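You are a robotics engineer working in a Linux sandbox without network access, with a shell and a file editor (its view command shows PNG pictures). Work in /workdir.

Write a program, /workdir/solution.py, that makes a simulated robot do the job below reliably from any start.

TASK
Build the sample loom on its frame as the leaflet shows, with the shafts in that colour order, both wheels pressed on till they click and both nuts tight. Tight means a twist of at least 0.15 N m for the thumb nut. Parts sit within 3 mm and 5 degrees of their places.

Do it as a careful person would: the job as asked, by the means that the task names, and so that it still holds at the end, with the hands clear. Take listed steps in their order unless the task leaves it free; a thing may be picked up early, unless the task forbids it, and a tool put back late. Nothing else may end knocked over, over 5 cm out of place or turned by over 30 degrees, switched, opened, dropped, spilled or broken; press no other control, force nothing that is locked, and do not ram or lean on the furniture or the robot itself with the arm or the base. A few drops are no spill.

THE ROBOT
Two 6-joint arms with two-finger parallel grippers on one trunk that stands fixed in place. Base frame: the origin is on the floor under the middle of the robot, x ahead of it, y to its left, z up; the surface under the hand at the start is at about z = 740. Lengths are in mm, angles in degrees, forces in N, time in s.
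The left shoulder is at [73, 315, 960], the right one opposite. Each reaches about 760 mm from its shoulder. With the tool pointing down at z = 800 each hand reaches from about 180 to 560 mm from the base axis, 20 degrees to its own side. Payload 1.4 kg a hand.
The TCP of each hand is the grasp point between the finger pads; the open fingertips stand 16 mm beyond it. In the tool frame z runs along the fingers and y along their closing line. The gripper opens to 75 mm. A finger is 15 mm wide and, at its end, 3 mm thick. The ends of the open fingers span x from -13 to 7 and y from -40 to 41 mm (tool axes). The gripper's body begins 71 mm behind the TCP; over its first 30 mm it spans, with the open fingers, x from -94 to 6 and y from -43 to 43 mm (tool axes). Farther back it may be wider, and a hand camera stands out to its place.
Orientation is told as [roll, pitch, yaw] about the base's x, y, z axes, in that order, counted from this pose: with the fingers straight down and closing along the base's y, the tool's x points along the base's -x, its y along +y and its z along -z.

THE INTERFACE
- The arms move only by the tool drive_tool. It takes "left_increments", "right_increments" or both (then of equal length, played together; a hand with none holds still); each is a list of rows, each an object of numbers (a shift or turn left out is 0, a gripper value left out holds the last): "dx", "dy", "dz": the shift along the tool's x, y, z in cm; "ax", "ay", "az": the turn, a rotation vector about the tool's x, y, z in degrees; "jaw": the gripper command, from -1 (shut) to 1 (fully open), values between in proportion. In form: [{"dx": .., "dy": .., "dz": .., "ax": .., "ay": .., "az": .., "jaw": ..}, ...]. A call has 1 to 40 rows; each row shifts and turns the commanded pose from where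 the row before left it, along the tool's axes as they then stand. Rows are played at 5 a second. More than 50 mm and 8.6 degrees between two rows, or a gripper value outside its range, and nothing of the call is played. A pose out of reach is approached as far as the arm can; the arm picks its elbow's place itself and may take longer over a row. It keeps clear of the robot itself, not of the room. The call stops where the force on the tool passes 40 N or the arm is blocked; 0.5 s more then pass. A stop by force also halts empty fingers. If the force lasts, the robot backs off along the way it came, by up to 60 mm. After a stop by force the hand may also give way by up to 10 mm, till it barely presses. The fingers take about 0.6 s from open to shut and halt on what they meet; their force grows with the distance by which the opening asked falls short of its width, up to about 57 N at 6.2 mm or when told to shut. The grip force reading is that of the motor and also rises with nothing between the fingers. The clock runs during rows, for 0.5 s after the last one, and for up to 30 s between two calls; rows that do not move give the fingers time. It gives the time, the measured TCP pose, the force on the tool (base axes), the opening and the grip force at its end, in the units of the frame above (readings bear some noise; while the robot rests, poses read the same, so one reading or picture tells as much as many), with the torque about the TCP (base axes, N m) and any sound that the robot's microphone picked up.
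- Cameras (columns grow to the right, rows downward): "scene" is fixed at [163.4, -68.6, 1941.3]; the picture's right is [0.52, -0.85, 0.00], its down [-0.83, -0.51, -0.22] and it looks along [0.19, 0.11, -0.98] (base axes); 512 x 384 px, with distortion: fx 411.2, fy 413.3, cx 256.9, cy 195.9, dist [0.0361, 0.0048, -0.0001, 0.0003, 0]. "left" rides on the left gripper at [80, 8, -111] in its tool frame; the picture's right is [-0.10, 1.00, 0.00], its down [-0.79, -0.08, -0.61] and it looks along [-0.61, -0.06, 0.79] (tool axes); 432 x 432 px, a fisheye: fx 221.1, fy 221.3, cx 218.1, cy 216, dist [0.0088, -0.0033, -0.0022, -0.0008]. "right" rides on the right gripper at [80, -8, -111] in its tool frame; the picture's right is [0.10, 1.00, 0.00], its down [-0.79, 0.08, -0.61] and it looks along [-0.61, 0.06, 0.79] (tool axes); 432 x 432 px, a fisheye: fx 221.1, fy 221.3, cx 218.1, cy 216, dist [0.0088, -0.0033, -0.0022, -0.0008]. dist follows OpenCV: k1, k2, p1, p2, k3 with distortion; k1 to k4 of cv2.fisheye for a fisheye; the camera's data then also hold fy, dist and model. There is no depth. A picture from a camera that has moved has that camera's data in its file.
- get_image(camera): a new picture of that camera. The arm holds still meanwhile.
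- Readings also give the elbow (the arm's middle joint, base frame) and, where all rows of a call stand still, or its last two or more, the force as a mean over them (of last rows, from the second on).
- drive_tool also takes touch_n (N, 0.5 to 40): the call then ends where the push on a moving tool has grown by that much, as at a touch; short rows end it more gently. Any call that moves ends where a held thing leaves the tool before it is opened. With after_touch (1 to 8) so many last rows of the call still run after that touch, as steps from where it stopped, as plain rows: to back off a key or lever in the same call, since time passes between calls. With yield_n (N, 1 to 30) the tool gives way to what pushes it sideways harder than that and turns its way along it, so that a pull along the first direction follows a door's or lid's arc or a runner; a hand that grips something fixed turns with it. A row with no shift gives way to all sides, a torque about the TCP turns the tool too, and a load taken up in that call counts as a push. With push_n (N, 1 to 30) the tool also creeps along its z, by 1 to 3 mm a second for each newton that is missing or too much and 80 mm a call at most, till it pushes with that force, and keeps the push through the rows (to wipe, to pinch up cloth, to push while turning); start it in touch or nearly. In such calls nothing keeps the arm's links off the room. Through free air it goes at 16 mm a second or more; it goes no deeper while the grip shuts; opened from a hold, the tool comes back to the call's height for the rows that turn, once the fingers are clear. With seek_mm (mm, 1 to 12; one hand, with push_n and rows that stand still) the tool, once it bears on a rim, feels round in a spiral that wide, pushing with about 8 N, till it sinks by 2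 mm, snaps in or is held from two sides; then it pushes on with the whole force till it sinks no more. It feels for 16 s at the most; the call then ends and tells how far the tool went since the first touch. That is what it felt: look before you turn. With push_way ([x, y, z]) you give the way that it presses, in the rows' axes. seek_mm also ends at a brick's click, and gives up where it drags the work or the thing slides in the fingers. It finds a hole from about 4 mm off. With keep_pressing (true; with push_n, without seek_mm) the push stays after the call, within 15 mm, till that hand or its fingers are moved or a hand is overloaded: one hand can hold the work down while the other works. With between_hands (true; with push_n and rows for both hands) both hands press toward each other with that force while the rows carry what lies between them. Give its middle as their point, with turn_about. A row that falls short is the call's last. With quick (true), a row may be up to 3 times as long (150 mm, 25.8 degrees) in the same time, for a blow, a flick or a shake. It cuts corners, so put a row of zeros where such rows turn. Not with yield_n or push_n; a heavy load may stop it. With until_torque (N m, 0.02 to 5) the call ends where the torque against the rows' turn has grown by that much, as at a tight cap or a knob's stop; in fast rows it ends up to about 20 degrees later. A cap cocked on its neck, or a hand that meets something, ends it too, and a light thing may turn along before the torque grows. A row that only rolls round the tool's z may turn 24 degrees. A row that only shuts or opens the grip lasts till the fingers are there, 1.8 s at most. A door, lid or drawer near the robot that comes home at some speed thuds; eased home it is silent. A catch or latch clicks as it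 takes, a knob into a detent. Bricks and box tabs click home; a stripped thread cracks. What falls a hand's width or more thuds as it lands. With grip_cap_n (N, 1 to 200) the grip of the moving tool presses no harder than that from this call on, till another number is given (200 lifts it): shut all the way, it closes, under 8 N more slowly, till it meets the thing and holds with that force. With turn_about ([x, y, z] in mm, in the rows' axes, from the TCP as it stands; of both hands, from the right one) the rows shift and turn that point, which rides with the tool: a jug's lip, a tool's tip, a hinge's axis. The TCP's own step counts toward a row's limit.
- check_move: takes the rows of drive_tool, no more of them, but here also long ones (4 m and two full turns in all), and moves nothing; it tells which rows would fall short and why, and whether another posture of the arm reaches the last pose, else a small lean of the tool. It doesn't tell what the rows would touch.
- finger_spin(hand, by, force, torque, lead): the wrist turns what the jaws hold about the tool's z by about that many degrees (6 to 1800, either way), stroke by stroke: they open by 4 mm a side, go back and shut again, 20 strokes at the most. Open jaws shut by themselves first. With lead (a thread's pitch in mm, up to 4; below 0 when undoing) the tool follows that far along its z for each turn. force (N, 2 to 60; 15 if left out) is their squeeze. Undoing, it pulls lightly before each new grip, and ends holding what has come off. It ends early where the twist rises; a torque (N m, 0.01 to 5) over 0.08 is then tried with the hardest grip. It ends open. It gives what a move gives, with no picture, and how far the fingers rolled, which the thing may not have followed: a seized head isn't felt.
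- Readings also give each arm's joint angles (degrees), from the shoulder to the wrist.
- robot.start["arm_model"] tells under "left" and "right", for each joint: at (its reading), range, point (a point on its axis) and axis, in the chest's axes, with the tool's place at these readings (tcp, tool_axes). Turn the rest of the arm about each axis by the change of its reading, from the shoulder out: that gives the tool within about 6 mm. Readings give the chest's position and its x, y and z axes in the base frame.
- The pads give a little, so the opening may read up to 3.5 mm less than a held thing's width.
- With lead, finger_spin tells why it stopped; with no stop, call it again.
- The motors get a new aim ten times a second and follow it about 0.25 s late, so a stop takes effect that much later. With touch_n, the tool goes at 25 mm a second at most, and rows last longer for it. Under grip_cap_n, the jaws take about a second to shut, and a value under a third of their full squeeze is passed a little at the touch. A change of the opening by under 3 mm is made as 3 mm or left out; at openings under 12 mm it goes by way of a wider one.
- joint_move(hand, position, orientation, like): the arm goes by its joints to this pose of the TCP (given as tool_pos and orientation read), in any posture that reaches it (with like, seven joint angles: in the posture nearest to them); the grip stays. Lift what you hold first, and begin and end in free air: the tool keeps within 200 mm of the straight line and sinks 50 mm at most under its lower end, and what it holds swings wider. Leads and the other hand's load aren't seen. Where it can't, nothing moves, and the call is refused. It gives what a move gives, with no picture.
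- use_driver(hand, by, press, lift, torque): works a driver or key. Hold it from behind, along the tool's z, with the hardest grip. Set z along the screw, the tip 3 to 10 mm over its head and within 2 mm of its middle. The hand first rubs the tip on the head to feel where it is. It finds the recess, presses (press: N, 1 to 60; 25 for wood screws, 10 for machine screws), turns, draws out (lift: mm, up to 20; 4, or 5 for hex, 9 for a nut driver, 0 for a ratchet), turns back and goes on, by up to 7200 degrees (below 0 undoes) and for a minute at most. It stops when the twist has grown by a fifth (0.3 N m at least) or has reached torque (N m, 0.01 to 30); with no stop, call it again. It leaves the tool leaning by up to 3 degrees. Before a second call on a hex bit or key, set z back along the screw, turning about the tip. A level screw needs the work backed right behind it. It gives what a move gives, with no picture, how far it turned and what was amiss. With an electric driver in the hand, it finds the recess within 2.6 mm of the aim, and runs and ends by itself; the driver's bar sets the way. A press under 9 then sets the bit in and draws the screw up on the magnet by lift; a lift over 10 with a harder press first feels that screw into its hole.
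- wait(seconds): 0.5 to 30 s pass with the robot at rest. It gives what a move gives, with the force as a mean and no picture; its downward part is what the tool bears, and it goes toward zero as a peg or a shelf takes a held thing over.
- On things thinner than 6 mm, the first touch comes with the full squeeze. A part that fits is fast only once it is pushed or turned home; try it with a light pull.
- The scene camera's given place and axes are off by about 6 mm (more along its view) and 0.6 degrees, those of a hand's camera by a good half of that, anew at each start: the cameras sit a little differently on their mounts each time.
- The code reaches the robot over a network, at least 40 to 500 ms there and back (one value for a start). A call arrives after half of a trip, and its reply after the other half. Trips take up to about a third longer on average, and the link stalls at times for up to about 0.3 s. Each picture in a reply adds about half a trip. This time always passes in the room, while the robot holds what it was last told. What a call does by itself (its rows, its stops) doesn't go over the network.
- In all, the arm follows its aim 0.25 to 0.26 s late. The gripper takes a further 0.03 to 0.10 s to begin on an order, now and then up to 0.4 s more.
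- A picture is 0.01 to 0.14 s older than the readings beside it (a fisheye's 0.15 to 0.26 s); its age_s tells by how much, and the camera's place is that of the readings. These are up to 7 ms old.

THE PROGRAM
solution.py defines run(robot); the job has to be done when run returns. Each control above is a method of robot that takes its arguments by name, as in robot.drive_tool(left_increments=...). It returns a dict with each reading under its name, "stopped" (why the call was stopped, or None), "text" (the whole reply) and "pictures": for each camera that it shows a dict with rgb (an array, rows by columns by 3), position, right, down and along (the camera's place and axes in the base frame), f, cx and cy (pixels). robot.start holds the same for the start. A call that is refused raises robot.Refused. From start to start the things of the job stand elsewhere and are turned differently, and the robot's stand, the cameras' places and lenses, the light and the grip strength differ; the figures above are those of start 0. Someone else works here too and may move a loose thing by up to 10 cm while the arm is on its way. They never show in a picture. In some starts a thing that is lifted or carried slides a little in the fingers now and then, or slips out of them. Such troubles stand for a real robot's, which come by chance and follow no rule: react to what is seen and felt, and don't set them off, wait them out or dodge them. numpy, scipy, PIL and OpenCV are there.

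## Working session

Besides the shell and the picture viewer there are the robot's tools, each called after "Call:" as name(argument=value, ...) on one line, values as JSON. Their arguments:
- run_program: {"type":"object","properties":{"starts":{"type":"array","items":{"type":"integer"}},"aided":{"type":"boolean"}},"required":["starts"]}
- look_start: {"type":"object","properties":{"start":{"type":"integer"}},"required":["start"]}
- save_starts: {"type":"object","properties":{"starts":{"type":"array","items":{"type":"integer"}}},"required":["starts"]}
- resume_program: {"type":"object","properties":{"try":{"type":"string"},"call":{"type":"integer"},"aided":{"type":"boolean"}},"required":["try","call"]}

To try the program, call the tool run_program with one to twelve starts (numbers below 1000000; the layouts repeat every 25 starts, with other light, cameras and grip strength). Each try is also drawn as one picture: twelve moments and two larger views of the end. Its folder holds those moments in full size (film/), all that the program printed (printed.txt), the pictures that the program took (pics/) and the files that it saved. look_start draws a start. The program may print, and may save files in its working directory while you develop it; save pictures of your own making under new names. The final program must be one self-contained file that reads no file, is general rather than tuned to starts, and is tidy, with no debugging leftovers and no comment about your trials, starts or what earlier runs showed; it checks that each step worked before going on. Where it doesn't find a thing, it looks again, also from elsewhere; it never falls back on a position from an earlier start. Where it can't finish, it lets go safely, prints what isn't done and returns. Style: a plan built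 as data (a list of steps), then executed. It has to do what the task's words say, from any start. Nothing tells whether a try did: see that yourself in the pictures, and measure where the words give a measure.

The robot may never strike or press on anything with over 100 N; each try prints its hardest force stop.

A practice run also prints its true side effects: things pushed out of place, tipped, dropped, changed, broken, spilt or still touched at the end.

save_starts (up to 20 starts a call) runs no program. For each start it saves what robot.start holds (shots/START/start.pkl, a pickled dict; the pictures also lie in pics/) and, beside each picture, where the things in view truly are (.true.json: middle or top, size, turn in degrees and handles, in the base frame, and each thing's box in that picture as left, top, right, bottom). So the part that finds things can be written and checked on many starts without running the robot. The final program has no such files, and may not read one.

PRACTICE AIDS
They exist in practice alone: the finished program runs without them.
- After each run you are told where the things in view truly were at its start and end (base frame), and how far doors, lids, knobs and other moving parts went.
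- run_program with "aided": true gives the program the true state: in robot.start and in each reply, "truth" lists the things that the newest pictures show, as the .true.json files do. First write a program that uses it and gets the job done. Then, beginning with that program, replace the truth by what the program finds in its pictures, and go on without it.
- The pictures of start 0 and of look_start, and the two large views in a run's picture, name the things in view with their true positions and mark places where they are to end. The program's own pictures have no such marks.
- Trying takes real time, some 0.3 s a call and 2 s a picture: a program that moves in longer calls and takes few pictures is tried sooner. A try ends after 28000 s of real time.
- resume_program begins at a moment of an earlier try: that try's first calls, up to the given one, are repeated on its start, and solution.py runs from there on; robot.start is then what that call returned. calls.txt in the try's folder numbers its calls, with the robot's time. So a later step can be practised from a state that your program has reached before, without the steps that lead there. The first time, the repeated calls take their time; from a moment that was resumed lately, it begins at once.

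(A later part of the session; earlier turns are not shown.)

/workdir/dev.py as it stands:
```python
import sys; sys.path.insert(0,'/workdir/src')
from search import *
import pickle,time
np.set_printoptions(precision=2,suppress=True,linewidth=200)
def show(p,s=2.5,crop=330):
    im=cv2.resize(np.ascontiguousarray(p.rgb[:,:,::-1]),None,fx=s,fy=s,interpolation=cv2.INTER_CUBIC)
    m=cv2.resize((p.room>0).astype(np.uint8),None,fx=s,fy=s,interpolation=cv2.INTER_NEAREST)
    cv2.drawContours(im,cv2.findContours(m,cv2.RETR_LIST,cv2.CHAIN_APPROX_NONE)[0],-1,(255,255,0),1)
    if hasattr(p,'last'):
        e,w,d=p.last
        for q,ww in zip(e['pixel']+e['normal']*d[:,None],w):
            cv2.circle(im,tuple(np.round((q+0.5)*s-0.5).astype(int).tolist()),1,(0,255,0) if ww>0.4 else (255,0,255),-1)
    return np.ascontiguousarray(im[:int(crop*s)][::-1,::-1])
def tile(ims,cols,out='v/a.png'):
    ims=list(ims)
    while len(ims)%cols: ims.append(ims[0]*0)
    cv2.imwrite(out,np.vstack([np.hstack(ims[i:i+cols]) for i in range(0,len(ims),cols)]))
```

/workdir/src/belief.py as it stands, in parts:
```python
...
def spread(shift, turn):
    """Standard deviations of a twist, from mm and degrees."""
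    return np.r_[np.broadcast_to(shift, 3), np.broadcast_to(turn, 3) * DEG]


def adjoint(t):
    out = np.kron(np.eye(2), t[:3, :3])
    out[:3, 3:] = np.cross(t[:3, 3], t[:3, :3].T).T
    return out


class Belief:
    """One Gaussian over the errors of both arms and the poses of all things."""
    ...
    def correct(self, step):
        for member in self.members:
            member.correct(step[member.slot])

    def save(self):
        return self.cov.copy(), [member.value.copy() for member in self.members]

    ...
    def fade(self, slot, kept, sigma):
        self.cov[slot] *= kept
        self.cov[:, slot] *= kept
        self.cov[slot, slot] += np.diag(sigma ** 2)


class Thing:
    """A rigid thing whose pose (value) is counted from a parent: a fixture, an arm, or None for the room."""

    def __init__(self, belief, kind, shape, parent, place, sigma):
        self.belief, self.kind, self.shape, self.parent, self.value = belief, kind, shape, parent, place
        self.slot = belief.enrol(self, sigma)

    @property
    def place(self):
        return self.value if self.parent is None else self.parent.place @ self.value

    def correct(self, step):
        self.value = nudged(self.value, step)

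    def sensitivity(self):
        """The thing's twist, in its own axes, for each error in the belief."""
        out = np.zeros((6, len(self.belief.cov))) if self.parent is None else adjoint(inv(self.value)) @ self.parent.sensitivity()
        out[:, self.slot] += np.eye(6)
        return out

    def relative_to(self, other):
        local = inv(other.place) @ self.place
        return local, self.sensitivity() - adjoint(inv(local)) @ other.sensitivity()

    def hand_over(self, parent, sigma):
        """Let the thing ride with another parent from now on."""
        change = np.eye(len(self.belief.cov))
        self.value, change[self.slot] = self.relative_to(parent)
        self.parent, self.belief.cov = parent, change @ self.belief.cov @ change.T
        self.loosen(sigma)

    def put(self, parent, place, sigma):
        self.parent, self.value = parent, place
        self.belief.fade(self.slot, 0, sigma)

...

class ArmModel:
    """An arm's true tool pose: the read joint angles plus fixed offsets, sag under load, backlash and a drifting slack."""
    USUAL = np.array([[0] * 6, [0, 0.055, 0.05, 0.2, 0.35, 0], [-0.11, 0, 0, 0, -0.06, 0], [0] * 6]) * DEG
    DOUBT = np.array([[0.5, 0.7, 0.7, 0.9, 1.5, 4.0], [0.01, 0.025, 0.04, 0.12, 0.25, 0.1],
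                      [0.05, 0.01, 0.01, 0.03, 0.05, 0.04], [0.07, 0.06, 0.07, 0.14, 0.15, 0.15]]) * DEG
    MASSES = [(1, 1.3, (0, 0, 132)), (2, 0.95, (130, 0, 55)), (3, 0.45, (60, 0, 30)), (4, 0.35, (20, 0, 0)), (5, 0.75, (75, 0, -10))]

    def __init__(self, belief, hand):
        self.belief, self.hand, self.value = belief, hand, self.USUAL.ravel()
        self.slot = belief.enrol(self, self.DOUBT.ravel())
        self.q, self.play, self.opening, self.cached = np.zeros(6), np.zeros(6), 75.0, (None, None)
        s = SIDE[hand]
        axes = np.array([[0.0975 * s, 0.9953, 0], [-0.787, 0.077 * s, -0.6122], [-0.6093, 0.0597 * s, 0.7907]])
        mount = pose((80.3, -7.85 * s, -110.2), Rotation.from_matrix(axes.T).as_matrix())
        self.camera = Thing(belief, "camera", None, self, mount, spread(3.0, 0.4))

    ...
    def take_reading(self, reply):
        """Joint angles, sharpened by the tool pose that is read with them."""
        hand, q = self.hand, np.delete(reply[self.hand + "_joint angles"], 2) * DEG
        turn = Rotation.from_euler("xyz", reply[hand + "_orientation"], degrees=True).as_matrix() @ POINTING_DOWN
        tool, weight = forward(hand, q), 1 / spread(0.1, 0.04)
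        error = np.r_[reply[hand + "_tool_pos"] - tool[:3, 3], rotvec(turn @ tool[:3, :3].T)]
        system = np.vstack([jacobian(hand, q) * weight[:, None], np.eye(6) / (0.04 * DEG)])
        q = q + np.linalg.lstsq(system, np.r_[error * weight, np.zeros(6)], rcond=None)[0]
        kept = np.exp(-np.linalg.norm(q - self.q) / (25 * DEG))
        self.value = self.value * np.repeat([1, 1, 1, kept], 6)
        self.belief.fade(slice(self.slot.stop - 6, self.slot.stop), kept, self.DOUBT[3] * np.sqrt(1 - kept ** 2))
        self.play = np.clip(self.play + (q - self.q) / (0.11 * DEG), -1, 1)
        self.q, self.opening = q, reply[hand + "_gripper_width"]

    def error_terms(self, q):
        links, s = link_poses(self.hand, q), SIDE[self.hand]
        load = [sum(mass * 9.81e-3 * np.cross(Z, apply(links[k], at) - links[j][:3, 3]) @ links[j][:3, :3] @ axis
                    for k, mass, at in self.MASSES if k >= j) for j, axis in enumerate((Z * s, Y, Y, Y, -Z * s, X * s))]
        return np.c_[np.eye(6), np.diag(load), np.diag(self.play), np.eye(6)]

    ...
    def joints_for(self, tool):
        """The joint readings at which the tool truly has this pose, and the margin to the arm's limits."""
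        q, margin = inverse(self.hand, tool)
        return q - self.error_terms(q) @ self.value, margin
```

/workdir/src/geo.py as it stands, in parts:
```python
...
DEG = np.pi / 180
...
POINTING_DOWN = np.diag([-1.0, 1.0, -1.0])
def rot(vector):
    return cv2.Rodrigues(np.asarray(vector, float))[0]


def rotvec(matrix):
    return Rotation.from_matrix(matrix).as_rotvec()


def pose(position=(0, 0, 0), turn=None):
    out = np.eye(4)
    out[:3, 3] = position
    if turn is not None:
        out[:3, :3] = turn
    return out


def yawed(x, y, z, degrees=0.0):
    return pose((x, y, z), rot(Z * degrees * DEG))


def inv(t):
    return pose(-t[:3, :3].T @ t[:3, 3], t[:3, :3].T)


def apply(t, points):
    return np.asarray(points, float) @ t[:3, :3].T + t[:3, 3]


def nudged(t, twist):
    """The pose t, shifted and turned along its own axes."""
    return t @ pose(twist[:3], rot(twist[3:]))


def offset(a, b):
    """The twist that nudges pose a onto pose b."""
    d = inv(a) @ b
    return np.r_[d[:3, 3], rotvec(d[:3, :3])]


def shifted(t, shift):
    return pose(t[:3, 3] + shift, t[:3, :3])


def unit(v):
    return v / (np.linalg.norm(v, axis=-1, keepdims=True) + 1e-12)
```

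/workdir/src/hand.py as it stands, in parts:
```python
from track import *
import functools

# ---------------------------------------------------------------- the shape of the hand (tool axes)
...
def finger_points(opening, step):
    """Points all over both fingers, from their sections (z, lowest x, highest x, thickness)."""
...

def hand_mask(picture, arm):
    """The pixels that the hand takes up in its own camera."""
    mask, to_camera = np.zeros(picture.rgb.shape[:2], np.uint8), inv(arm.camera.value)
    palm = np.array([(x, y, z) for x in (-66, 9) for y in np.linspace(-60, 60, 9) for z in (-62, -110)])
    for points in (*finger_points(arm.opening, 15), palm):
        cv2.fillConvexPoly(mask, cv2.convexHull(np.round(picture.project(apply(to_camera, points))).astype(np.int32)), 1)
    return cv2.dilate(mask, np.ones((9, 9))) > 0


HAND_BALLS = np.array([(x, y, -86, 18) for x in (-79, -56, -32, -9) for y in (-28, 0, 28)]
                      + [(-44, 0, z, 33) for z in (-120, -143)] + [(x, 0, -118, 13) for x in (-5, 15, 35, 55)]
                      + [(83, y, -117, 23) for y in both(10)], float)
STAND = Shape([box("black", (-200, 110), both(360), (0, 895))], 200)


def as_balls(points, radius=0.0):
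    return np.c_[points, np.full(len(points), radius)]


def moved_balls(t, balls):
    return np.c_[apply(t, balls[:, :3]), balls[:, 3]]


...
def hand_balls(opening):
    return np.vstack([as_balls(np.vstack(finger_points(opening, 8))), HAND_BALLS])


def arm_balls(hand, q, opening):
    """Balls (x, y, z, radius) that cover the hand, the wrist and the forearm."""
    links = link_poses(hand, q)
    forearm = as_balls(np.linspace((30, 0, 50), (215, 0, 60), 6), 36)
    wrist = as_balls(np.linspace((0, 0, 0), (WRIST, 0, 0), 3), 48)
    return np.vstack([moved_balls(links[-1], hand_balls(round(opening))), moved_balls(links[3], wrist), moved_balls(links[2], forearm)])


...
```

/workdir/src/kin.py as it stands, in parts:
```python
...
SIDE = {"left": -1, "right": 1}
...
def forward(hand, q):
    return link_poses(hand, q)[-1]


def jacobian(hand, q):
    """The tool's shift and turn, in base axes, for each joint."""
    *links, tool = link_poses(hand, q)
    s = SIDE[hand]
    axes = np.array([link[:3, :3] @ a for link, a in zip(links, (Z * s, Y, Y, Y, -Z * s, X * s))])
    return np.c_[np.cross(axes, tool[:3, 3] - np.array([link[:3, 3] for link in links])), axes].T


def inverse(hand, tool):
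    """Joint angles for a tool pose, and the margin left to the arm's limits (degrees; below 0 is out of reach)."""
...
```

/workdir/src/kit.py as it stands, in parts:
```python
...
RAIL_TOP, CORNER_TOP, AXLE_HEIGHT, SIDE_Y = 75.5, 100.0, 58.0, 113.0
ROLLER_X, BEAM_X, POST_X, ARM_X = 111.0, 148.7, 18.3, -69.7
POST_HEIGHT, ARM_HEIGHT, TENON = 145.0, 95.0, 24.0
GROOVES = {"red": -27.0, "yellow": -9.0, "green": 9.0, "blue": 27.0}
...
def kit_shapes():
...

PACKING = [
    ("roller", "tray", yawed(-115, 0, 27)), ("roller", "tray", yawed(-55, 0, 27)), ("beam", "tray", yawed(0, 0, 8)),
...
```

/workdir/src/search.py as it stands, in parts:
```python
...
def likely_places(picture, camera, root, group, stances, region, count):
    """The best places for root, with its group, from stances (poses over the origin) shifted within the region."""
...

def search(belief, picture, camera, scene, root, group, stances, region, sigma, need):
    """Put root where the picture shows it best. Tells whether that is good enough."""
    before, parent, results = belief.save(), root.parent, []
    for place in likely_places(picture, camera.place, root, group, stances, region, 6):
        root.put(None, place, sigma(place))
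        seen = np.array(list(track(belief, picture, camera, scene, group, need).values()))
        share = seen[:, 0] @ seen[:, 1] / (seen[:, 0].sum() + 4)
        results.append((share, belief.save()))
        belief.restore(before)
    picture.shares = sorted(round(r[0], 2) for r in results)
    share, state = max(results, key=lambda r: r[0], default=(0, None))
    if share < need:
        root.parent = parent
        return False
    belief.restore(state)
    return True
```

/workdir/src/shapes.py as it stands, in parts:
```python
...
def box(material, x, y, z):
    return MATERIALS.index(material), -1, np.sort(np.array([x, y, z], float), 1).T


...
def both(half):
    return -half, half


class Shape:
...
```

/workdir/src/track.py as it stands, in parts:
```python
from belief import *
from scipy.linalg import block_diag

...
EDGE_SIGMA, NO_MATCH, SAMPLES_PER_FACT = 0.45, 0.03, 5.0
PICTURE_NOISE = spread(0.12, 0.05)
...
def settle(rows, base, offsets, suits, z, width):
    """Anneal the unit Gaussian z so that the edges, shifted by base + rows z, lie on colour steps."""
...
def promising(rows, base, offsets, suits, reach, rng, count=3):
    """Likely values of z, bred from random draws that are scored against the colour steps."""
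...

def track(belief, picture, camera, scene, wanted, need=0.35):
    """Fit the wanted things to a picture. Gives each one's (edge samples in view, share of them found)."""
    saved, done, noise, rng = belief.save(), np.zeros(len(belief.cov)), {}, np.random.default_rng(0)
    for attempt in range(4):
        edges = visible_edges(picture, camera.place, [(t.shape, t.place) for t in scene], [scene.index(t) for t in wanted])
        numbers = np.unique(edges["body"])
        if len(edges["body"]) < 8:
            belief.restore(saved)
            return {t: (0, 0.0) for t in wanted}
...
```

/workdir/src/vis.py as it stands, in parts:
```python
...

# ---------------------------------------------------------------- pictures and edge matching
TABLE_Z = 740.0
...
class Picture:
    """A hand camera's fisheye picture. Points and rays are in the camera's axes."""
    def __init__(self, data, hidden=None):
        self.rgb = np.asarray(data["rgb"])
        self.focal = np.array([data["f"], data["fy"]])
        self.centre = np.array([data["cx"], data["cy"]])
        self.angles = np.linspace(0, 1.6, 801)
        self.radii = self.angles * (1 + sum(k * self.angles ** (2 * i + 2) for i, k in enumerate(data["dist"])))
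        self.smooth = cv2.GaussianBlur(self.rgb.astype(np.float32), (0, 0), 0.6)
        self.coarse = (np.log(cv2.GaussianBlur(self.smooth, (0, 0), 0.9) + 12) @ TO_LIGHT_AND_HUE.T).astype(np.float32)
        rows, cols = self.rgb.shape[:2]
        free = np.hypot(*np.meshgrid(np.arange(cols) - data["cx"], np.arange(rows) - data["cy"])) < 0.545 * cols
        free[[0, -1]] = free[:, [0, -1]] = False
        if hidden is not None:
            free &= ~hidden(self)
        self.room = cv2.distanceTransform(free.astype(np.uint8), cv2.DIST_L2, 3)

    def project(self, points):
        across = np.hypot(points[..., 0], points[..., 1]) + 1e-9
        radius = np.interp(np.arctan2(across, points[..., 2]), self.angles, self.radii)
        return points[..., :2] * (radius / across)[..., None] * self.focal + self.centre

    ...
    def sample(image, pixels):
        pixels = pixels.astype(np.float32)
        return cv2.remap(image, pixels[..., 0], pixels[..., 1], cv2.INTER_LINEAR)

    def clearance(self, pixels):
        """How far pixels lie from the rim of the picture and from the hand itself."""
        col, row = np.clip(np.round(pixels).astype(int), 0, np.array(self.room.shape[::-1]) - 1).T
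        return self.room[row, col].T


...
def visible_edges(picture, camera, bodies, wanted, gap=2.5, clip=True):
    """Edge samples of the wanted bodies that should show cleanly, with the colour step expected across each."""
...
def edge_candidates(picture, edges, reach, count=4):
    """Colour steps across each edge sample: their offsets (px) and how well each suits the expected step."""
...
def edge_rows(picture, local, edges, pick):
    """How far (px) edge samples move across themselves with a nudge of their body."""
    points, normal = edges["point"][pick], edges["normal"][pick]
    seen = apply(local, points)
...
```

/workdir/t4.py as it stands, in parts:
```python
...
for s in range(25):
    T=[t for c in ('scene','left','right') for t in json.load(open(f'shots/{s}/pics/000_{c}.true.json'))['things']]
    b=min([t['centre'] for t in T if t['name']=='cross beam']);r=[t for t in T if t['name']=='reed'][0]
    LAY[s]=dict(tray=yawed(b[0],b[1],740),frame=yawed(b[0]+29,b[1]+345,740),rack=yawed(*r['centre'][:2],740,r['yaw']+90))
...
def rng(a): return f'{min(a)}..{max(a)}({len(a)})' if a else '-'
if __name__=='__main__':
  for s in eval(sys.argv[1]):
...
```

```bash
cd /workdir && cat > src/arm.py <<'EOF'
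from search import *

# ---------------------------------------------------------------- moving an arm
FRICTION_LAG = np.array([0.25, 0.55, 0.35, 0.55, 0.35, 0.35]) * DEG
SHAKE = np.array([0.6, 1, 0.8, 1, 0.8, 0.8]) * DEG
CALMING = [0.9, 0.9, -0.75, -0.75, 0.6, 0.6, -0.45, -0.45, 0.3, 0.3, 0]


class Trouble(Exception):
    """A move or a check did not come off; the step is to be tried again."""


def steps_between(hand, a, b, mm, degrees):
    """Joint angles from a to b, so spaced that the tool goes at most that far from one to the next."""
    tools = [forward(hand, q) for q in np.linspace(a, b, 5)]
    twists = np.array([offset(s, t) for s, t in zip(tools, tools[1:])])
    count = 4 * max(np.linalg.norm(twists[:, :3], axis=1).max() / mm, np.linalg.norm(twists[:, 3:], axis=1).max() / DEG / degrees)
    return list(np.linspace(a, b, int(count) + 2)[1:])


class Arm(ArmModel):
    """Commands are kept as joint angles, since that is where friction and droop act."""

    def __init__(self, belief, robot, hand):
        super().__init__(belief, hand)
        self.robot, self.other, self.load, self.grasp, self.lens = robot, None, None, None, None
        self.command, self.droop, self.reply = None, np.zeros(6), robot.start
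        self.take_reading(robot.start)

    def call(self, control, **arguments):
        reply = getattr(self.robot, control)(**arguments)
        for arm in (self, self.other):
            arm.reply = reply
            arm.take_reading(reply)
        return reply

    def jump(self, q):
        """Go to joint angles by the robot's own joint move, which also makes the command known."""
        tool = forward(self.hand, q)
        turn = Rotation.from_matrix(tool[:3, :3] @ POINTING_DOWN).as_euler("xyz", degrees=True)
        self.call("joint_move", hand=self.hand, position=tool[:3, 3].tolist(), orientation=turn.tolist(),
                  like=np.insert(q / DEG, 2, 0).tolist())
        self.command = q

    def play(self, path, opening=None, **options):
        """Command these joint angles, one to a row."""
        for start in range(0, len(path), 40):
            tools = [forward(self.hand, q) for q in [self.command, *path[start:start + 40]]]
            jaw = {} if opening is None else {"jaw": min(opening / 37.5 - 1, 1.0)}
            rows = [dict(zip(("dx", "dy", "dz", "ax", "ay", "az"), (offset(a, b) / spread(10, 1)).tolist()), **jaw)
                    for a, b in zip(tools, tools[1:])]
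            reply = self.call("drive_tool", **{self.hand + "_increments": rows}, **options)
            self.command = path[start:start + 40][-1]
            if reply["stopped"]:
                self.jump(self.q + self.droop)
                raise Trouble(f"the {self.hand} arm was stopped: {reply['stopped']}")

    def set_jaws(self, opening, **options):
        self.play([self.command] * 2, opening, **options)

    def travel(self, corners, opening=None):
        for q in corners:
            self.play(steps_between(self.hand, self.command, q + self.droop, 35, 7.5), opening)

    def straight(self, tool, mm=6.0):
        """Joint angles along the straight line from the tool's pose to this one."""
        start = self.place
        twist = offset(start, tool)
        count = int(max(np.linalg.norm(twist[:3]) / mm, np.linalg.norm(twist[3:]) / DEG / (mm / 2.5))) + 1
        solved = [self.joints_for(nudged(start, twist * (i + 1) / count)) for i in range(count)]
        if min(margin for _, margin in solved) < 0.5:
            raise Trouble(f"a straight move is out of the {self.hand} arm's reach")
        return np.array([q for q, _ in solved])

    def glide(self, tool, mm=6.0, opening=None):
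        """Go straight to a tool pose, leading each joint by its friction."""
        path = self.straight(tool, mm)
        heading = np.tanh(np.diff(path, axis=0, prepend=[self.q]) * len(path) / (0.3 * DEG))
        self.play(list(path + self.droop + FRICTION_LAG * heading), opening)

    def calm(self, tool):
        """Come to rest at a nearby tool pose: a dying shake takes the friction out of the joints."""
        aim = self.straight(tool)[-1] + self.droop
        self.play(steps_between(self.hand, self.command, aim, 8, 3)[:-1] + [aim + a * SHAKE for a in CALMING])
        self.droop = self.droop + 0.7 * (self.command - self.q - self.droop)

    def miss(self, tool):
        twist = offset(self.place, tool)
        return np.linalg.norm(twist[:3]) + 60 * np.linalg.norm(twist[3:])

    def balls(self, q=None, opening=None):
        return arm_balls(self.hand, self.q if q is None else q, self.opening if opening is None else opening)
EOF
cat > src/grasps.py <<'EOF'
from arm import *
import collections

# ---------------------------------------------------------------- ways to take hold of each kind of part
Grasp = collections.namedtuple("Grasp", "tool width cost")


def sash_sites(height):
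    return ([((0, y, height - 7), X, 8, abs(y) / 90) for y in (0, -45, 45, -75, 75, -100, 100)]
            + [((0, y, 50), X, 8, 2.0) for y in both(102)])


# Where the pads may meet a part: point, closing direction, width there, and how poor a hold that is.
SITES = {
    "roller": [((0, y, 0), X, 30, abs(y) / 40) for y in (0, -60, 60)],
    "wheel": [((0, y, 0), X, 48, abs(y) / 6) for y in (0, -3, 3)],
    "beam": [((0, y, 9), axis, width, abs(y) / 50) for y in (0, -45, 45, -90, 90) for axis, width in ((X, 22), (Z, 18))],
    "post": [((x, 0, z), Y, 24, abs(x) / 40 + (130 - z) / 80) for x in (0, -30, 30) for z in (130, 80, 25)],
    "top": [((x, y, 6), Y, 41, 0.5 + abs(x) / 50) for x in (0, -25, 25) for y in both(107.5)]
    + [((x, y, 6), axis, width, 0.7 + abs(y) / 60) for x in both(44.5) for y in (0, -65, 65) for axis, width in ((X, 13), (Z, 12))]
    + [((x, y, 6), Z, 12, 1.5) for x in both(30) for y in both(112)],
    "nut": [((0, 0, 7), Y, 26, 0)],
    "arm": [((0, 0, z), axis, width, (82 - z) / 50) for z in (82, 50, 15) for axis, width in ((X, 26), (Y, 24))],
    "reed": sash_sites(93),
    "cap": [((0, y, 27), X, 12, abs(y) / 50) for y in (0, -25, 25)]
    + [((0, y, 9), axis, width, abs(y) / 50) for y in (-60, 60, -95, 95) for axis, width in ((X, 24), (Z, 18))],
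    **{colour: sash_sites(100) + [((0, y, 176), X, 14, 0.4), ((0, y, 176), Y, 24, 0.4), ((0, y, 140), X, 8, 0.6)]
       for colour, y in KNOBS.items()}}
BITES = {6: 1.2, 11: 0.4, 17: 0.0}
ROUND_ABOUT = {"roller": Y, "wheel": Y, "nut": Z}
REVERSIBLE = "beam", "top", "cap", "reed"


def symmetries(kind):
    """The turns that leave a part the same, each with a cost."""
    if kind in ROUND_ABOUT:
        return [(pose(turn=rot(ROUND_ABOUT[kind] * a * DEG)), 0.0) for a in range(0, 360, 15)]
    return [(np.eye(4), 0.0)] + [(yawed(0, 0, 0, 180), 0.3)] * (kind in REVERSIBLE)


@functools.lru_cache(maxsize=None)
def grasps_on(kind, shape):
    """Tool poses in the part's axes at which only the pads touch it, best first."""
    found = []
    for point, closing, width, cost in SITES[kind]:
        along = X if closing @ Z else -Z
        for y in (closing, -closing)[:1 if kind in ROUND_ABOUT else 2]:
            for angle in np.arange(0, 360, 10) * DEG:
                for bite, poor in BITES.items():
                    tool = pose(point, np.c_[np.cross(y, along), y, along] @ rot(Y * angle)) @ pose((3, 0, bite - 16))
                    if clearance(moved_balls(tool, hand_balls(width + 6)), [(shape, np.eye(4))], 3) > 2.4 and (
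                            clearance(moved_balls(tool, HAND_BALLS), [(shape, np.eye(4))], 9) > 8):
                        found.append(Grasp(tool, width, cost + poor))
    return sorted(found, key=lambda grasp: grasp.cost)
EOF
cat > t7.py <<'EOF'
from dev import *
from grasps import *
SH=kit_shapes()
for k in SITES:
    t=time.time();print(k,len(grasps_on(k,SH[k])),round(time.time()-t,1),len(SH[k].skin))
# leaflet position
for s in [0,5,9,12,19,24]:
    L=pickle.load(open(f'runs/011_start{s}/log.pkl','rb'))
    B=Belief();A={h:ArmModel(B,h) for h in SIDE};h,r,d=L[0];a=A[h];a.take_reading(r);p=Picture(d)
    F=Thing(B,'frame',SH['frame'],None,yawed(0,0,0),spread(1,1));search(B,p,a.camera,[F],F,[F],[yawed(0,0,740,a) for a in range(-12,13,3)],((300,570),(-260,100)),lambda T:spread((7,7,.3),(.03,.03,3)),.4)
    h,r,d=L[3];a.take_reading(r);p=Picture(d)
    G=np.stack(np.meshgrid(np.arange(400,-400,-2.),np.arange(400,100,-2.)),-1)[...,::-1];G=np.dstack([G,G[...,:1]*0])
    h,r,d=L[7];a=A[h];a.take_reading(r);p=Picture(d);track(B,p,a.camera,[F],[F])
    im=p.sample(p.rgb,p.project(apply(inv(a.camera.place)@F.place,G)))[:,:,::-1].copy()
    for x in (200,250,300): cv2.line(im,(0,(400-x)//2),(400,(400-x)//2),(255,255,0))
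    globals().setdefault('ims',[]).append(im)
tile(ims,3)
EOF
python3 t7.py
```

```text
roller 169 0.0 192
wheel 324 0.0 46
beam 1236 0.3 192
post 898 0.2 520
top 1488 0.8 360
nut 108 0.0 36
arm 1071 0.1 162
reed 902 0.2 398
cap 1040 0.3 240
red 947 0.4 470
yellow 905 0.4 476
green 905 0.4 476
blue 947 0.4 470
```

View /workdir/v/a.png

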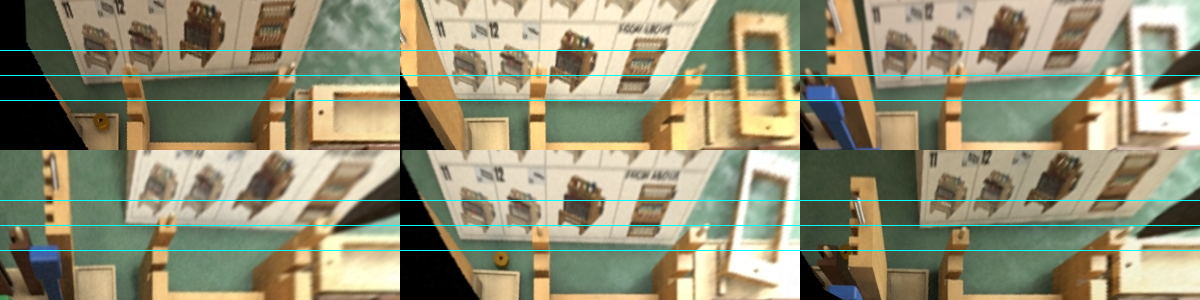

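```bash
cd /workdir && python3 - <<'EOF'
s=open('src/belief.py').read()
a=s.index('    def hand_over');b=s.index('class ArmModel')
s=s[:a]+'''    def put(self, parent, place, sigma, axes=np.eye(4)):
        self.parent, self.value = parent, place
        self.belief.fade(self.slot, 0, np.zeros(6))
        self.loosen(sigma, axes)

    def loosen(self, sigma, axes=np.eye(4)):
        """Add doubt; sigma holds for the given axes on the thing."""
        root = adjoint(axes) * sigma
        self.belief.cov[self.slot, self.slot] += root @ root.T


'''+s[b:]
a=s.index('    @property\n    def place(self):\n        key')
s=s[:a]+'''    @property
    def joints(self):
        """The true joint angles."""
        key = self.q.tobytes(), self.value.tobytes()
        if self.cached[0] != key:
            self.cached = key, self.q + self.error_terms(self.q) @ self.value
        return self.cached[1]

    @property
    def place(self):
        return forward(self.hand, self.joints)

    def sensitivity(self):
        out = np.zeros((6, len(self.belief.cov)))
        out[:, self.slot] = np.kron(np.eye(2), self.place[:3, :3].T) @ jacobian(self.hand, self.joints) @ self.error_terms(self.q)
        return out

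    def reading_at(self, joints):
        return joints - self.error_terms(joints) @ self.value
'''
s=s.replace("[[0.5, 0.7, 0.7, 0.9, 1.5, 4.0]","[[0.6, 0.8, 0.8, 1.2, 2.0, 5.0]")
open('src/belief.py','w').write(s)

s=open('src/arm.py').read()
s=s.replace("self.command, q + self.droop, 35, 7.5)","self.command, self.reading_at(q) + self.droop, 35, 7.5)")
s=s.replace("solved = [self.joints_for(nudged(","solved = [inverse(self.hand, nudged(").replace("np.array([q for q, _ in solved])","np.array([self.reading_at(q) for q, _ in solved])")
s=s[:s.index('\n    def balls')]
open('src/arm.py','w').write(s)

s=open('src/hand.py').read()
s=s.replace('''STAND = Shape([box("black", (-200, 110), both(360), (0, 895))], 200)
''','''ROOM = Shape([box("table", (150, 1500), both(1500), (0, TABLE_Z)), box("black", (-200, 115), both(360), (0, 895))]
             + [box("black", (0, 125), (s * 245, s * 355), (895, 1005)) for s in both(1)], 500)
LEAFLET = Shape([box("cloth", (197, 400), both(240), (0, 80)), box("cloth", (215, 400), both(240), (80, 310))], 500)
''')
s+='''

def gap_between(a, b, enough=30.0):
    """The least gap between two sets of balls; no more than enough."""
    for _ in range(2):
        low, high = (b[:, :3] - b[:, 3:]).min(0) - enough, (b[:, :3] + b[:, 3:]).max(0) + enough
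        a, b = b, a[((a[:, :3] + a[:, 3:] > low) & (a[:, :3] - a[:, 3:] < high)).all(1)]
        if not len(b):
            return enough
    return min(enough, (cdist(a[:, :3], b[:, :3]) - a[:, 3:] - b[:, 3]).min())
'''
s=s.replace("import functools","import functools\nfrom scipy.spatial.distance import cdist")
a=s.index('def hand_mask');b=s.index('HAND_BALLS =')
s=s[:a]+s[b:]+'''

def hands_mask(picture, arm):
    """The pixels in an arm's camera that its own hand and the other arm take up."""
    mask = np.zeros(picture.rgb.shape[:2], np.uint8)
    palm = np.array([(x, y, z) for x in (-66, 7) for y in np.linspace(-60, 60, 9) for z in (-64, -110)])
    outlines = [apply(inv(arm.camera.value), points) for points in (*finger_points(arm.opening, 15), palm)]
    other, to_camera = arm.other, inv(arm.camera.place)
    outlines += [apply(to_camera @ other.place, points) for points in finger_points(other.opening, 15)]
    balls = moved_balls(to_camera, arm_balls(other.hand, other.joints, 0))
    outlines += [ball[:3] + ball[3] * unit(np.mgrid[-1:2, -1:2, -1:2].reshape(3, -1).T) for ball in balls[balls[:, 3] > 0]]
    for points in outlines:
        if (points[:, 2] > 0).any():
            cv2.fillConvexPoly(mask, cv2.convexHull(np.round(picture.project(points[points[:, 2] > 0])).astype(np.int32)), 1)
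    return cv2.dilate(mask, np.ones((7, 7))) > 0
'''
open('src/hand.py','w').write(s)

s=open('src/track.py').read()
a=s.index('def track(')
s=s[:a]+'''def linearised(belief, picture, camera, scene, wanted):
    """The wanted things' edges, their shifts (px) for each error in the belief and for a unit Gaussian z, and the errors for z."""
    edges = visible_edges(picture, camera.place, [(t.shape, t.place) for t in scene], [scene.index(t) for t in wanted])
    gradient, links = np.zeros((len(edges["body"]), 6 * len(wanted))), []
    for i, thing in enumerate(wanted):
        local, link = thing.relative_to(camera)
        pick = edges["body"] == scene.index(thing)
        gradient[pick, 6 * i:6 * i + 6] = edge_rows(picture, local, edges, pick)
        links.append(link)
    links = np.vstack(links)
    root = np.linalg.cholesky(links @ belief.cov @ links.T + np.diag(np.tile(PICTURE_NOISE, len(wanted)) ** 2))
    return edges, gradient @ links, gradient @ root, np.linalg.solve(root, links @ belief.cov).T


def boldness(edges):
    """How surely each edge sample should show."""
    strength = (edges["step"] ** 2 * (1, 3, 3)).sum(1)
    return np.maximum(strength / (strength + 0.35 ** 2), 0.15)


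Fit = collections.namedtuple("Fit", "seen share score")


def track(belief, picture, camera, scene, wanted, need=0.4):
    """Fit the wanted things to a picture; the belief is kept as it was if less than need of their edges are found."""
    saved, done, rng = belief.save(), np.zeros(len(belief.cov)), np.random.default_rng(0)
    for attempt in range(4):
        edges, shifts, rows, gain = linearised(belief, picture, camera, scene, wanted)
        if len(rows) < 8:
            belief.restore(saved)
            return Fit(0, 0.0, 0.0)
        base = -shifts @ done
        if attempt == 0:
            width = np.linalg.norm(rows, axis=1)
            reach = int(np.clip(3 * np.percentile(width, 85), 4, 26))
            offsets, suits = edge_candidates(picture, edges, reach, 3 + reach // 6)
            starts = [(np.zeros(rows.shape[1]), np.minimum(width, 4))]
            if reach > 4:
                starts += [(z, np.minimum(width, 1.5)) for z in promising(rows, base, offsets, suits, reach, rng)]
        else:
            offsets, suits = edge_candidates(picture, edges, 5, 3)
            z = np.linalg.solve(np.eye(rows.shape[1]) + 4 * rows.T @ rows, -4 * rows.T @ base)
            starts = [(z, np.full(len(rows), min(1.2, 0.4 * moved)))]
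        score, z, information, trust = max((settle(rows, base, offsets, suits, *start) for start in starts), key=lambda fit: fit[0])
        belief.correct(gain @ z - done)
        done, moved = gain @ z, np.percentile(np.abs(base + rows @ z), 90)
        if moved < 1.5:
            break
    found = np.clip(NO_MATCH * trust / (1 - trust) / 0.2, 0, 1)
    fit = Fit(boldness(edges).sum(), np.average(found, weights=boldness(edges)), score)
    if fit.share < need:
        belief.restore(saved)
    else:
        belief.learn(gain, information)
    picture.fits.append((edges, found, base + rows @ z))
    return fit
'''
s=s.replace("from scipy.linalg import block_diag","import collections")
open('src/track.py','w').write(s)
s=open('src/belief.py').read()
s=s.replace('''    def save(self):''','''    def learn(self, gain, information):
        cov = self.cov - gain @ (np.eye(len(information)) - np.linalg.inv(information)) @ gain.T
        self.cov = (cov + cov.T) / 2

    def save(self):''')
open('src/belief.py','w').write(s)
s=open('src/vis.py').read()
s=s.replace('''        self.rgb = np.asarray(data["rgb"])
''','''        self.rgb, self.fits = np.asarray(data["rgb"]), []
''')
open('src/vis.py','w').write(s)
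s=open('src/search.py').read()
a=s.index('def search(')
s=s[:a]+'''def search(belief, picture, camera, scene, root, group, stances, region, sigma, need):
    """Put root where the picture shows it best, give or take sigma (room axes). Tells whether that is good enough."""
    before, parent, best = belief.save(), root.parent, (0, None)
    for place in likely_places(picture, camera.place, root, group, stances, region, 6):
        root.put(None, place, sigma, pose(turn=place[:3, :3].T))
        fit = track(belief, picture, camera, scene, group, need)
        share = fit.share * fit.seen / (fit.seen + 3)
        if share > best[0]:
            best = share, belief.save()
        belief.restore(before)
    picture.share = best[0]
    if best[0] < need:
        root.parent = parent
        return False
    belief.restore(best[1])
    return True
'''
open('src/search.py','w').write(s)
EOF
sed -i '/^import collections/d' src/grasps.py
cat > src/plan.py <<'EOF'
from grasps import *
from scipy.sparse.csgraph import dijkstra

# ---------------------------------------------------------------- choosing holds, meeting places and routes
BACK_OFF, LIFT, JAW_ROOM, RELEASE_ROOM = 50.0, 45.0, 16.0, 9.0
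Hold = collections.namedtuple("Hold", "cost arm grasp")


def backed(tool, distance=BACK_OFF):
    return tool @ pose((0, 0, -distance))


def balls_of(arm, q=None, opening=None):
    """Balls that cover an arm and what it holds, at joint angles q."""
    q = arm.joints if q is None else q
    balls = arm_balls(arm.hand, q, arm.opening if opening is None else opening)
    if arm.load is None:
        return balls
    return np.vstack([balls, as_balls(apply(forward(arm.hand, q) @ arm.load.value, arm.load.shape.skin), 1.0)])


def pose_cost(arm, stops, bodies, limit=np.inf):
    """The cost of having the hand at all these (tool pose, opening); infinite if out of reach or too close to something."""
    joints, margin = [], 99.0
    for tool, _ in stops:
        q, left = inverse(arm.hand, tool)
        joints, margin = joints + [q], min(margin, left)
        if margin < 4 or 8 / margin > limit:
            return np.inf
    gap = 12.0
    for q, (_, opening) in zip(joints, stops):
        gap = clearance(arm_balls(arm.hand, q, min(opening, 75)), bodies, gap)
        if gap < 1.8:
            return np.inf
    return 8 / margin + 4 / gap


def holds(arm, kind, place, grasps, stops, bodies):
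    """For each grasp that suits a part at this place: its least cost over the part's symmetries, and that symmetry."""
    found = {}
    for number, grasp in enumerate(grasps):
        for turn, extra in symmetries(kind):
            best = found.get(number, (np.inf,))[0]
            cost = extra + pose_cost(arm, stops(place @ turn @ grasp.tool, grasp.width), bodies, best - extra)
            if cost < best:
                found[number] = cost, turn
    return found


def picking_stops(tool, width):
    return [(tool, width + JAW_ROOM), (backed(tool), width + JAW_ROOM), (shifted(tool, Z * LIFT), width)]


def placing_stops(back, tool, width):
    return [(shifted(tool, back), width), (tool, width + RELEASE_ROOM), (shifted(tool, back / 2), width),
            (backed(tool, 35), width + RELEASE_ROOM)]


def hands_fit(a, b):
    """Whether two hands can hold one part by these grasps, and come and go."""
    def swept(grasp):
        balls = hand_balls(min(grasp.width + JAW_ROOM, 75))
        return np.vstack([moved_balls(backed(grasp.tool, d), balls) for d in (0, 30)])
    return np.linalg.norm(a.tool[:3, 3] - b.tool[:3, 3]) > 12 and gap_between(swept(a), swept(b), 12) > 11


def meeting_place(giver, taker, shape, bodies):
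    """A pose in free air for a part at which both holds are within easy reach, or None."""
    rng, found = np.random.default_rng(0), []
    middle = (giver.grasp.tool[:3, 3] + taker.grasp.tool[:3, 3]) / 2
    for turn in Rotation.random(900, random_state=0).as_matrix():
        place, margin = pose(rng.uniform((260, -90, 980), (470, 90, 1180)) - turn @ middle, turn), 30.0
        for hold, distance in ((giver, 0), (taker, 0), (giver, BACK_OFF), (taker, BACK_OFF)):
            if margin > 7:
                margin = min(margin, inverse(hold.arm.hand, backed(place @ hold.grasp.tool, distance))[1])
        if margin > 7:
            found.append((margin, place))
    for _, place in sorted(found, key=lambda f: -f[0])[:25]:
        a, b = ([arm_balls(hold.arm.hand, inverse(hold.arm.hand, backed(place @ hold.grasp.tool, d))[0], hold.grasp.width)
                 for d in (0, BACK_OFF)] for hold in (giver, taker))
        part = as_balls(apply(place, shape.skin))
        if clearance(np.vstack([*a, *b, part]), bodies) > 25 and min(gap_between(a[0], b[0]), gap_between(a[1], b[0]), gap_between(a[0], b[1])) > 11:
            return place
    return None


def turned_holds(hold, kind):
    turns = symmetries(kind)[::2] if kind in ROUND_ABOUT else symmetries(kind)[:1]
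    return [hold._replace(grasp=hold.grasp._replace(tool=turn @ hold.grasp.tool)) for turn, _ in turns]


def relay(part, firsts, lasts, bodies):
    """The best chain of holds from one of firsts to one of lasts, passed from hand to hand once or twice."""
    def passable(a, b):
        return meeting_place(a, b, part.shape, bodies) is not None

    lasts = [turned for hold in lasts[:120] for turned in turned_holds(hold, part.kind)]
    pairs = sorted(((a, b) for a in firsts[:120] for b in lasts if a.arm is not b.arm), key=lambda pair: pair[0].cost + pair[1].cost)
    for chain in itertools.islice((pair for pair in pairs[:9000] if hands_fit(pair[0].grasp, pair[1].grasp)), 40):
        if passable(*chain):
            return chain
    pairs = sorted(((a, b) for a in firsts[:40] for b in lasts[:40] if a.arm is b.arm), key=lambda pair: pair[0].cost + pair[1].cost)
    for a, b in pairs[:200:8]:
        between = [hold for grasp in grasps_on(part.kind, part.shape) for hold in turned_holds(Hold(grasp.cost, a.arm.other, grasp), part.kind)]
        for hold in itertools.islice((h for h in between if hands_fit(a.grasp, h.grasp) and hands_fit(h.grasp, b.grasp)), 0, 60, 5):
            if passable(a, hold) and passable(hold, b):
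                return a, hold, b
    raise Trouble("found no way to hold it that reaches its place")


def route(arm, goal, bodies, opening=None):
    """Joint angles to pass through, in straight lines, on a free way to the goal."""
    other, rng = balls_of(arm.other), np.random.default_rng(0)

    def gap(q):
        balls = balls_of(arm, q, opening)
        return min(clearance(balls, bodies), gap_between(balls, other))

    ends = [(forward(arm.hand, q), gap(q)) for q in (arm.joints, goal)]

    def free(q, wish):
        tool = forward(arm.hand, q)
        return gap(q) >= min(wish, *(room - 1 + 0.12 * np.linalg.norm(offset(end, tool)[:3]) for end, room in ends))

    def joined(a, b, wish):
        path = steps_between(arm.hand, a, b, 11, 2.5)
        return all(free(path[i], wish) for i in rng.permutation(len(path)))

    for wish, count in ((22, 0), (22, 50), (14, 110), (7, 200)):
        nodes = [arm.joints, goal]
        for _ in range(count * 4):
            end = rng.choice([0, 1, rng.uniform()])
            tool = forward(arm.hand, arm.joints + end * (goal - arm.joints))
            size = rng.uniform(0.2, 1)
            tool = shifted(nudged(tool, rng.normal(size=6) * spread(0, 25 * size)), rng.normal((-30, 0, 110), 70) * size)
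            q, margin = inverse(arm.hand, tool)
            if len(nodes) < count and margin > 4 and free(q, wish):
                nodes.append(q)
        lengths, checked = cdist(nodes, nodes, "euclidean", w=(4, 4, 3, 1.5, 1, 1)) + 0.25, set()
        for _ in range(count + 1):
            total, before = dijkstra(lengths, indices=0, return_predecessors=True)
            if not np.isfinite(total[1]):
                break
            way = [1]
            while way[0] != 0:
                way.insert(0, before[way[0]])
            for a, b in zip(way, way[1:]):
                if (a, b) not in checked and not joined(nodes[a], nodes[b], wish):
                    lengths[a, b] = lengths[b, a] = 0
                    break
                checked.add((a, b))
            else:
                return [nodes[i] for i in way[1:]]
    raise Trouble(f"found no free way for the {arm.hand} arm")
EOF
sed -i 's/^from scipy.sparse.csgraph import dijkstra/import itertools\nfrom scipy.sparse.csgraph import dijkstra/' src/plan.py
cat > src/bench.py <<'EOF'
from plan import *

# ---------------------------------------------------------------- the workbench: what is on it, and looking at it
def aimed(position, heading, tilt):
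    """A tool pose that leans forward from straight down by tilt, toward a heading (degrees)."""
    return pose(position, rot(Z * heading * DEG) @ rot(-Y * tilt * DEG) @ POINTING_DOWN)


PARKED = {hand: aimed((260, -520 * s, 1080), -35 * s, 25) for hand, s in SIDE.items()}
FIXTURE_AREAS = {"frame": ((300, 570), (-280, 80)), "tray": ((280, 550), (-610, -250)), "rack": ((160, 430), (50, 410))}
SURVEY = [
    ("right", aimed((450, -100, 1030), 20, 18), "frame"), ("right", aimed((470, -430, 1000), -10, 15), "tray"),
    ("right", aimed((400, -330, 1030), 70, 35), "frame"), ("right", aimed((420, -250, 1030), -70, 20), "tray"),
    ("right", aimed((330, -450, 1000), 40, 50), None), ("right", aimed((330, -200, 1010), -25, 40), None),
    ("left", aimed((440, 220, 1060), -10, 20), "rack"), ("left", aimed((400, 150, 1070), -70, 30), "frame"),
    ("left", aimed((400, 130, 1070), 60, 22), "rack"), ("left", aimed((300, 380, 1080), -40, 50), None),
    ("left", aimed((540, 100, 1060), -25, 36), None), ("left", aimed((300, 120, 1080), 15, 40), None)]
IN_HOLDER, LYING_STILL = spread((1.2, 1.5, 0.3), (0.3, 0.5, 0.6)), spread((1.0, 1.0, 0.4), (0.3, 0.3, 0.6))


class Bench:
    def __init__(self, robot):
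        self.belief, shapes = Belief(), kit_shapes()
        self.arms = {hand: Arm(self.belief, robot, hand) for hand in SIDE}
        self.arms["left"].other, self.arms["right"].other = self.arms["right"], self.arms["left"]
        self.fixtures = {kind: Thing(self.belief, kind, shapes[kind], None, np.eye(4), spread(0, 0)) for kind in FIXTURE_AREAS}
        self.parts = {name: Thing(self.belief, kind, shapes[kind], self.fixtures[fixture], place, IN_HOLDER)
                      for name, (kind, fixture, place) in PACKING.items()}
        self.frame, self.scene = self.fixtures["frame"], []

    def bodies(self, *without):
        """All that stands still, as (shape, pose)."""
        standing = [(t.shape, t.place) for t in self.scene if t not in without and not isinstance(t.parent, Arm)]
        return standing + [(ROOM, np.eye(4))] + [(LEAFLET, self.frame.place)] * (self.frame in self.scene)

    def move(self, arm, tool, opening=None):
        """Take an arm to a tool pose through free air, parking the other arm if that is in the way."""
        goal, margin = inverse(arm.hand, tool)
        if margin < 1:
            raise Trouble(f"a pose is out of the {arm.hand} arm's reach")
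        widest = None if opening is None else max(opening, arm.opening)
        arm.travel(route(arm, goal, self.bodies(), widest), opening)

    def park(self, arm):
        if arm.miss(PARKED[arm.hand]) > 40:
            self.move(arm, PARKED[arm.hand])

    def snap(self, *arms):
        """New pictures, with all that stands still fitted to them."""
        arms[0].call("wait", seconds=0.5)
        pictures = []
        for arm in arms:
            arm.lens = arm.robot.get_image(camera=arm.hand)["pictures"][arm.hand]
            pictures.append(Picture(arm.lens, functools.partial(hands_mask, arm=arm)))
        return pictures

    def landmarks(self, arm, *without):
        near = [t for t in self.scene if t.kind in FIXTURE_AREAS or np.linalg.norm(t.place[:3, 3] - arm.camera.place[:3, 3]) < 420]
        return [t for t in near if t not in without and not isinstance(t.parent, Arm)]

    def orient(self, arm, picture, *without):
        return track(self.belief, picture, arm.camera, self.scene, self.landmarks(arm, *without), 0.3)

    def look(self, arms, part, doubts, axes=np.eye(4)):
        """Fit a part to new pictures, trying each doubt about its pose; tells the share of its edges that was found."""
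        pictures = self.snap(*arms)
        for arm, picture in zip(arms, pictures):
            self.orient(arm, picture, part)
        before, best = self.belief.save(), None
        for wider, doubt in enumerate(doubts):
            part.loosen(doubt, axes)
            fits = sorted(zip(arms, pictures), key=lambda view: -self.in_view(part, *view))
            fits = [track(self.belief, picture, arm.camera, self.scene, [part], 0.3) for arm, picture in fits]
            seen = sum(fit.seen for fit in fits)
            share = sum(fit.seen * fit.share for fit in fits) / (seen + 1)
            if best is None or share > best[0] + 0.08:
                best = share, self.belief.save(), seen, wider
            self.belief.restore(before)
            if share > 0.75:
                break
        self.belief.restore(best[1])
        self.note("look", part, pictures, best)
        return best[0]

    def in_view(self, part, arm, picture):
        bodies = [(t.shape, t.place) for t in self.scene]
        return boldness(visible_edges(picture, arm.camera.place, bodies, [self.scene.index(part)])).sum()

    def note(self, *what):
        pass

    def viewpoint(self, arm, part, points, reference):
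        """A tool pose from which a picture will best tell where these points on the part lie on the reference."""
        rng, focus = np.random.default_rng(len(self.belief.cov) + int(arm.reply["time_s"])), apply(part.place, points).mean(0)
        bodies, other, choices = self.bodies(), balls_of(arm.other), []
        sight = rot(X * 22 * DEG) @ Z
        for _ in range(1500):
            toward = unit(np.r_[rng.normal(size=2), -abs(rng.normal())])
            turn = Rotation.align_vectors([toward, rng.normal(size=3)], [sight, X], [1e6, 1])[0].as_matrix()
            tool = pose(focus - toward * rng.uniform(150, 330), turn) @ inv(arm.camera.value)
            q, margin = inverse(arm.hand, tool)
            if margin > 6 and len(choices) < 22:
                balls = balls_of(arm, q)
                if clearance(balls, bodies) > 24 and gap_between(balls, other, 60) > 55:
                    choices.append((self.doubt_after(arm, q, part, points, reference) + 0.004 * np.abs(q - arm.joints).sum(), tool))
        if not choices:
            raise Trouble(f"found no place for the {arm.hand} arm to look from")
        return min(choices, key=lambda choice: choice[0])[1]

    def doubt_after(self, arm, q, part, points, reference):
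        """How unsure (mm) the points would be after a picture from these joint angles."""
        saved, reading = self.belief.save(), arm.q
        arm.q = arm.reading_at(q)
        arm.slacken(0.0)
        part.loosen(spread(0.7, 0.4))
        picture = Picture(arm.lens, functools.partial(hands_mask, arm=arm))
        edges, _, rows, gain = linearised(self.belief, picture, arm.camera, self.scene, [part, reference])
        weight = boldness(edges) / (EDGE_SIGMA ** 2 * SAMPLES_PER_FACT * 2)
        self.belief.learn(gain, np.eye(12) + rows.T @ (rows * weight[:, None]))
        link = part.relative_to(reference)[1]
        links = np.vstack([adjoint(pose(-np.array(point, float)))[:3] @ link for point in points])
        doubt = np.sqrt(np.trace(links @ self.belief.cov @ links.T) / len(points))
        self.belief.restore(saved)
        arm.q = reading
        return doubt

    def survey(self):
        """Find the frame, the tray and the rack, and learn the arms' errors from views all round."""
        for arm in self.arms.values():
            arm.jump(inverse(arm.hand, shifted(forward(arm.hand, arm.q), Z * 60))[0])
        self.park(self.arms["left"])
        stances = [yawed(0, 0, TABLE_Z, a) for a in range(-15, 16, 3)]
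        for hand, tool, kind in SURVEY:
            arm = self.arms[hand]
            self.park(arm.other)
            self.move(arm, tool, 75)
            picture, = self.snap(arm)
            fixture = self.fixtures.get(kind)
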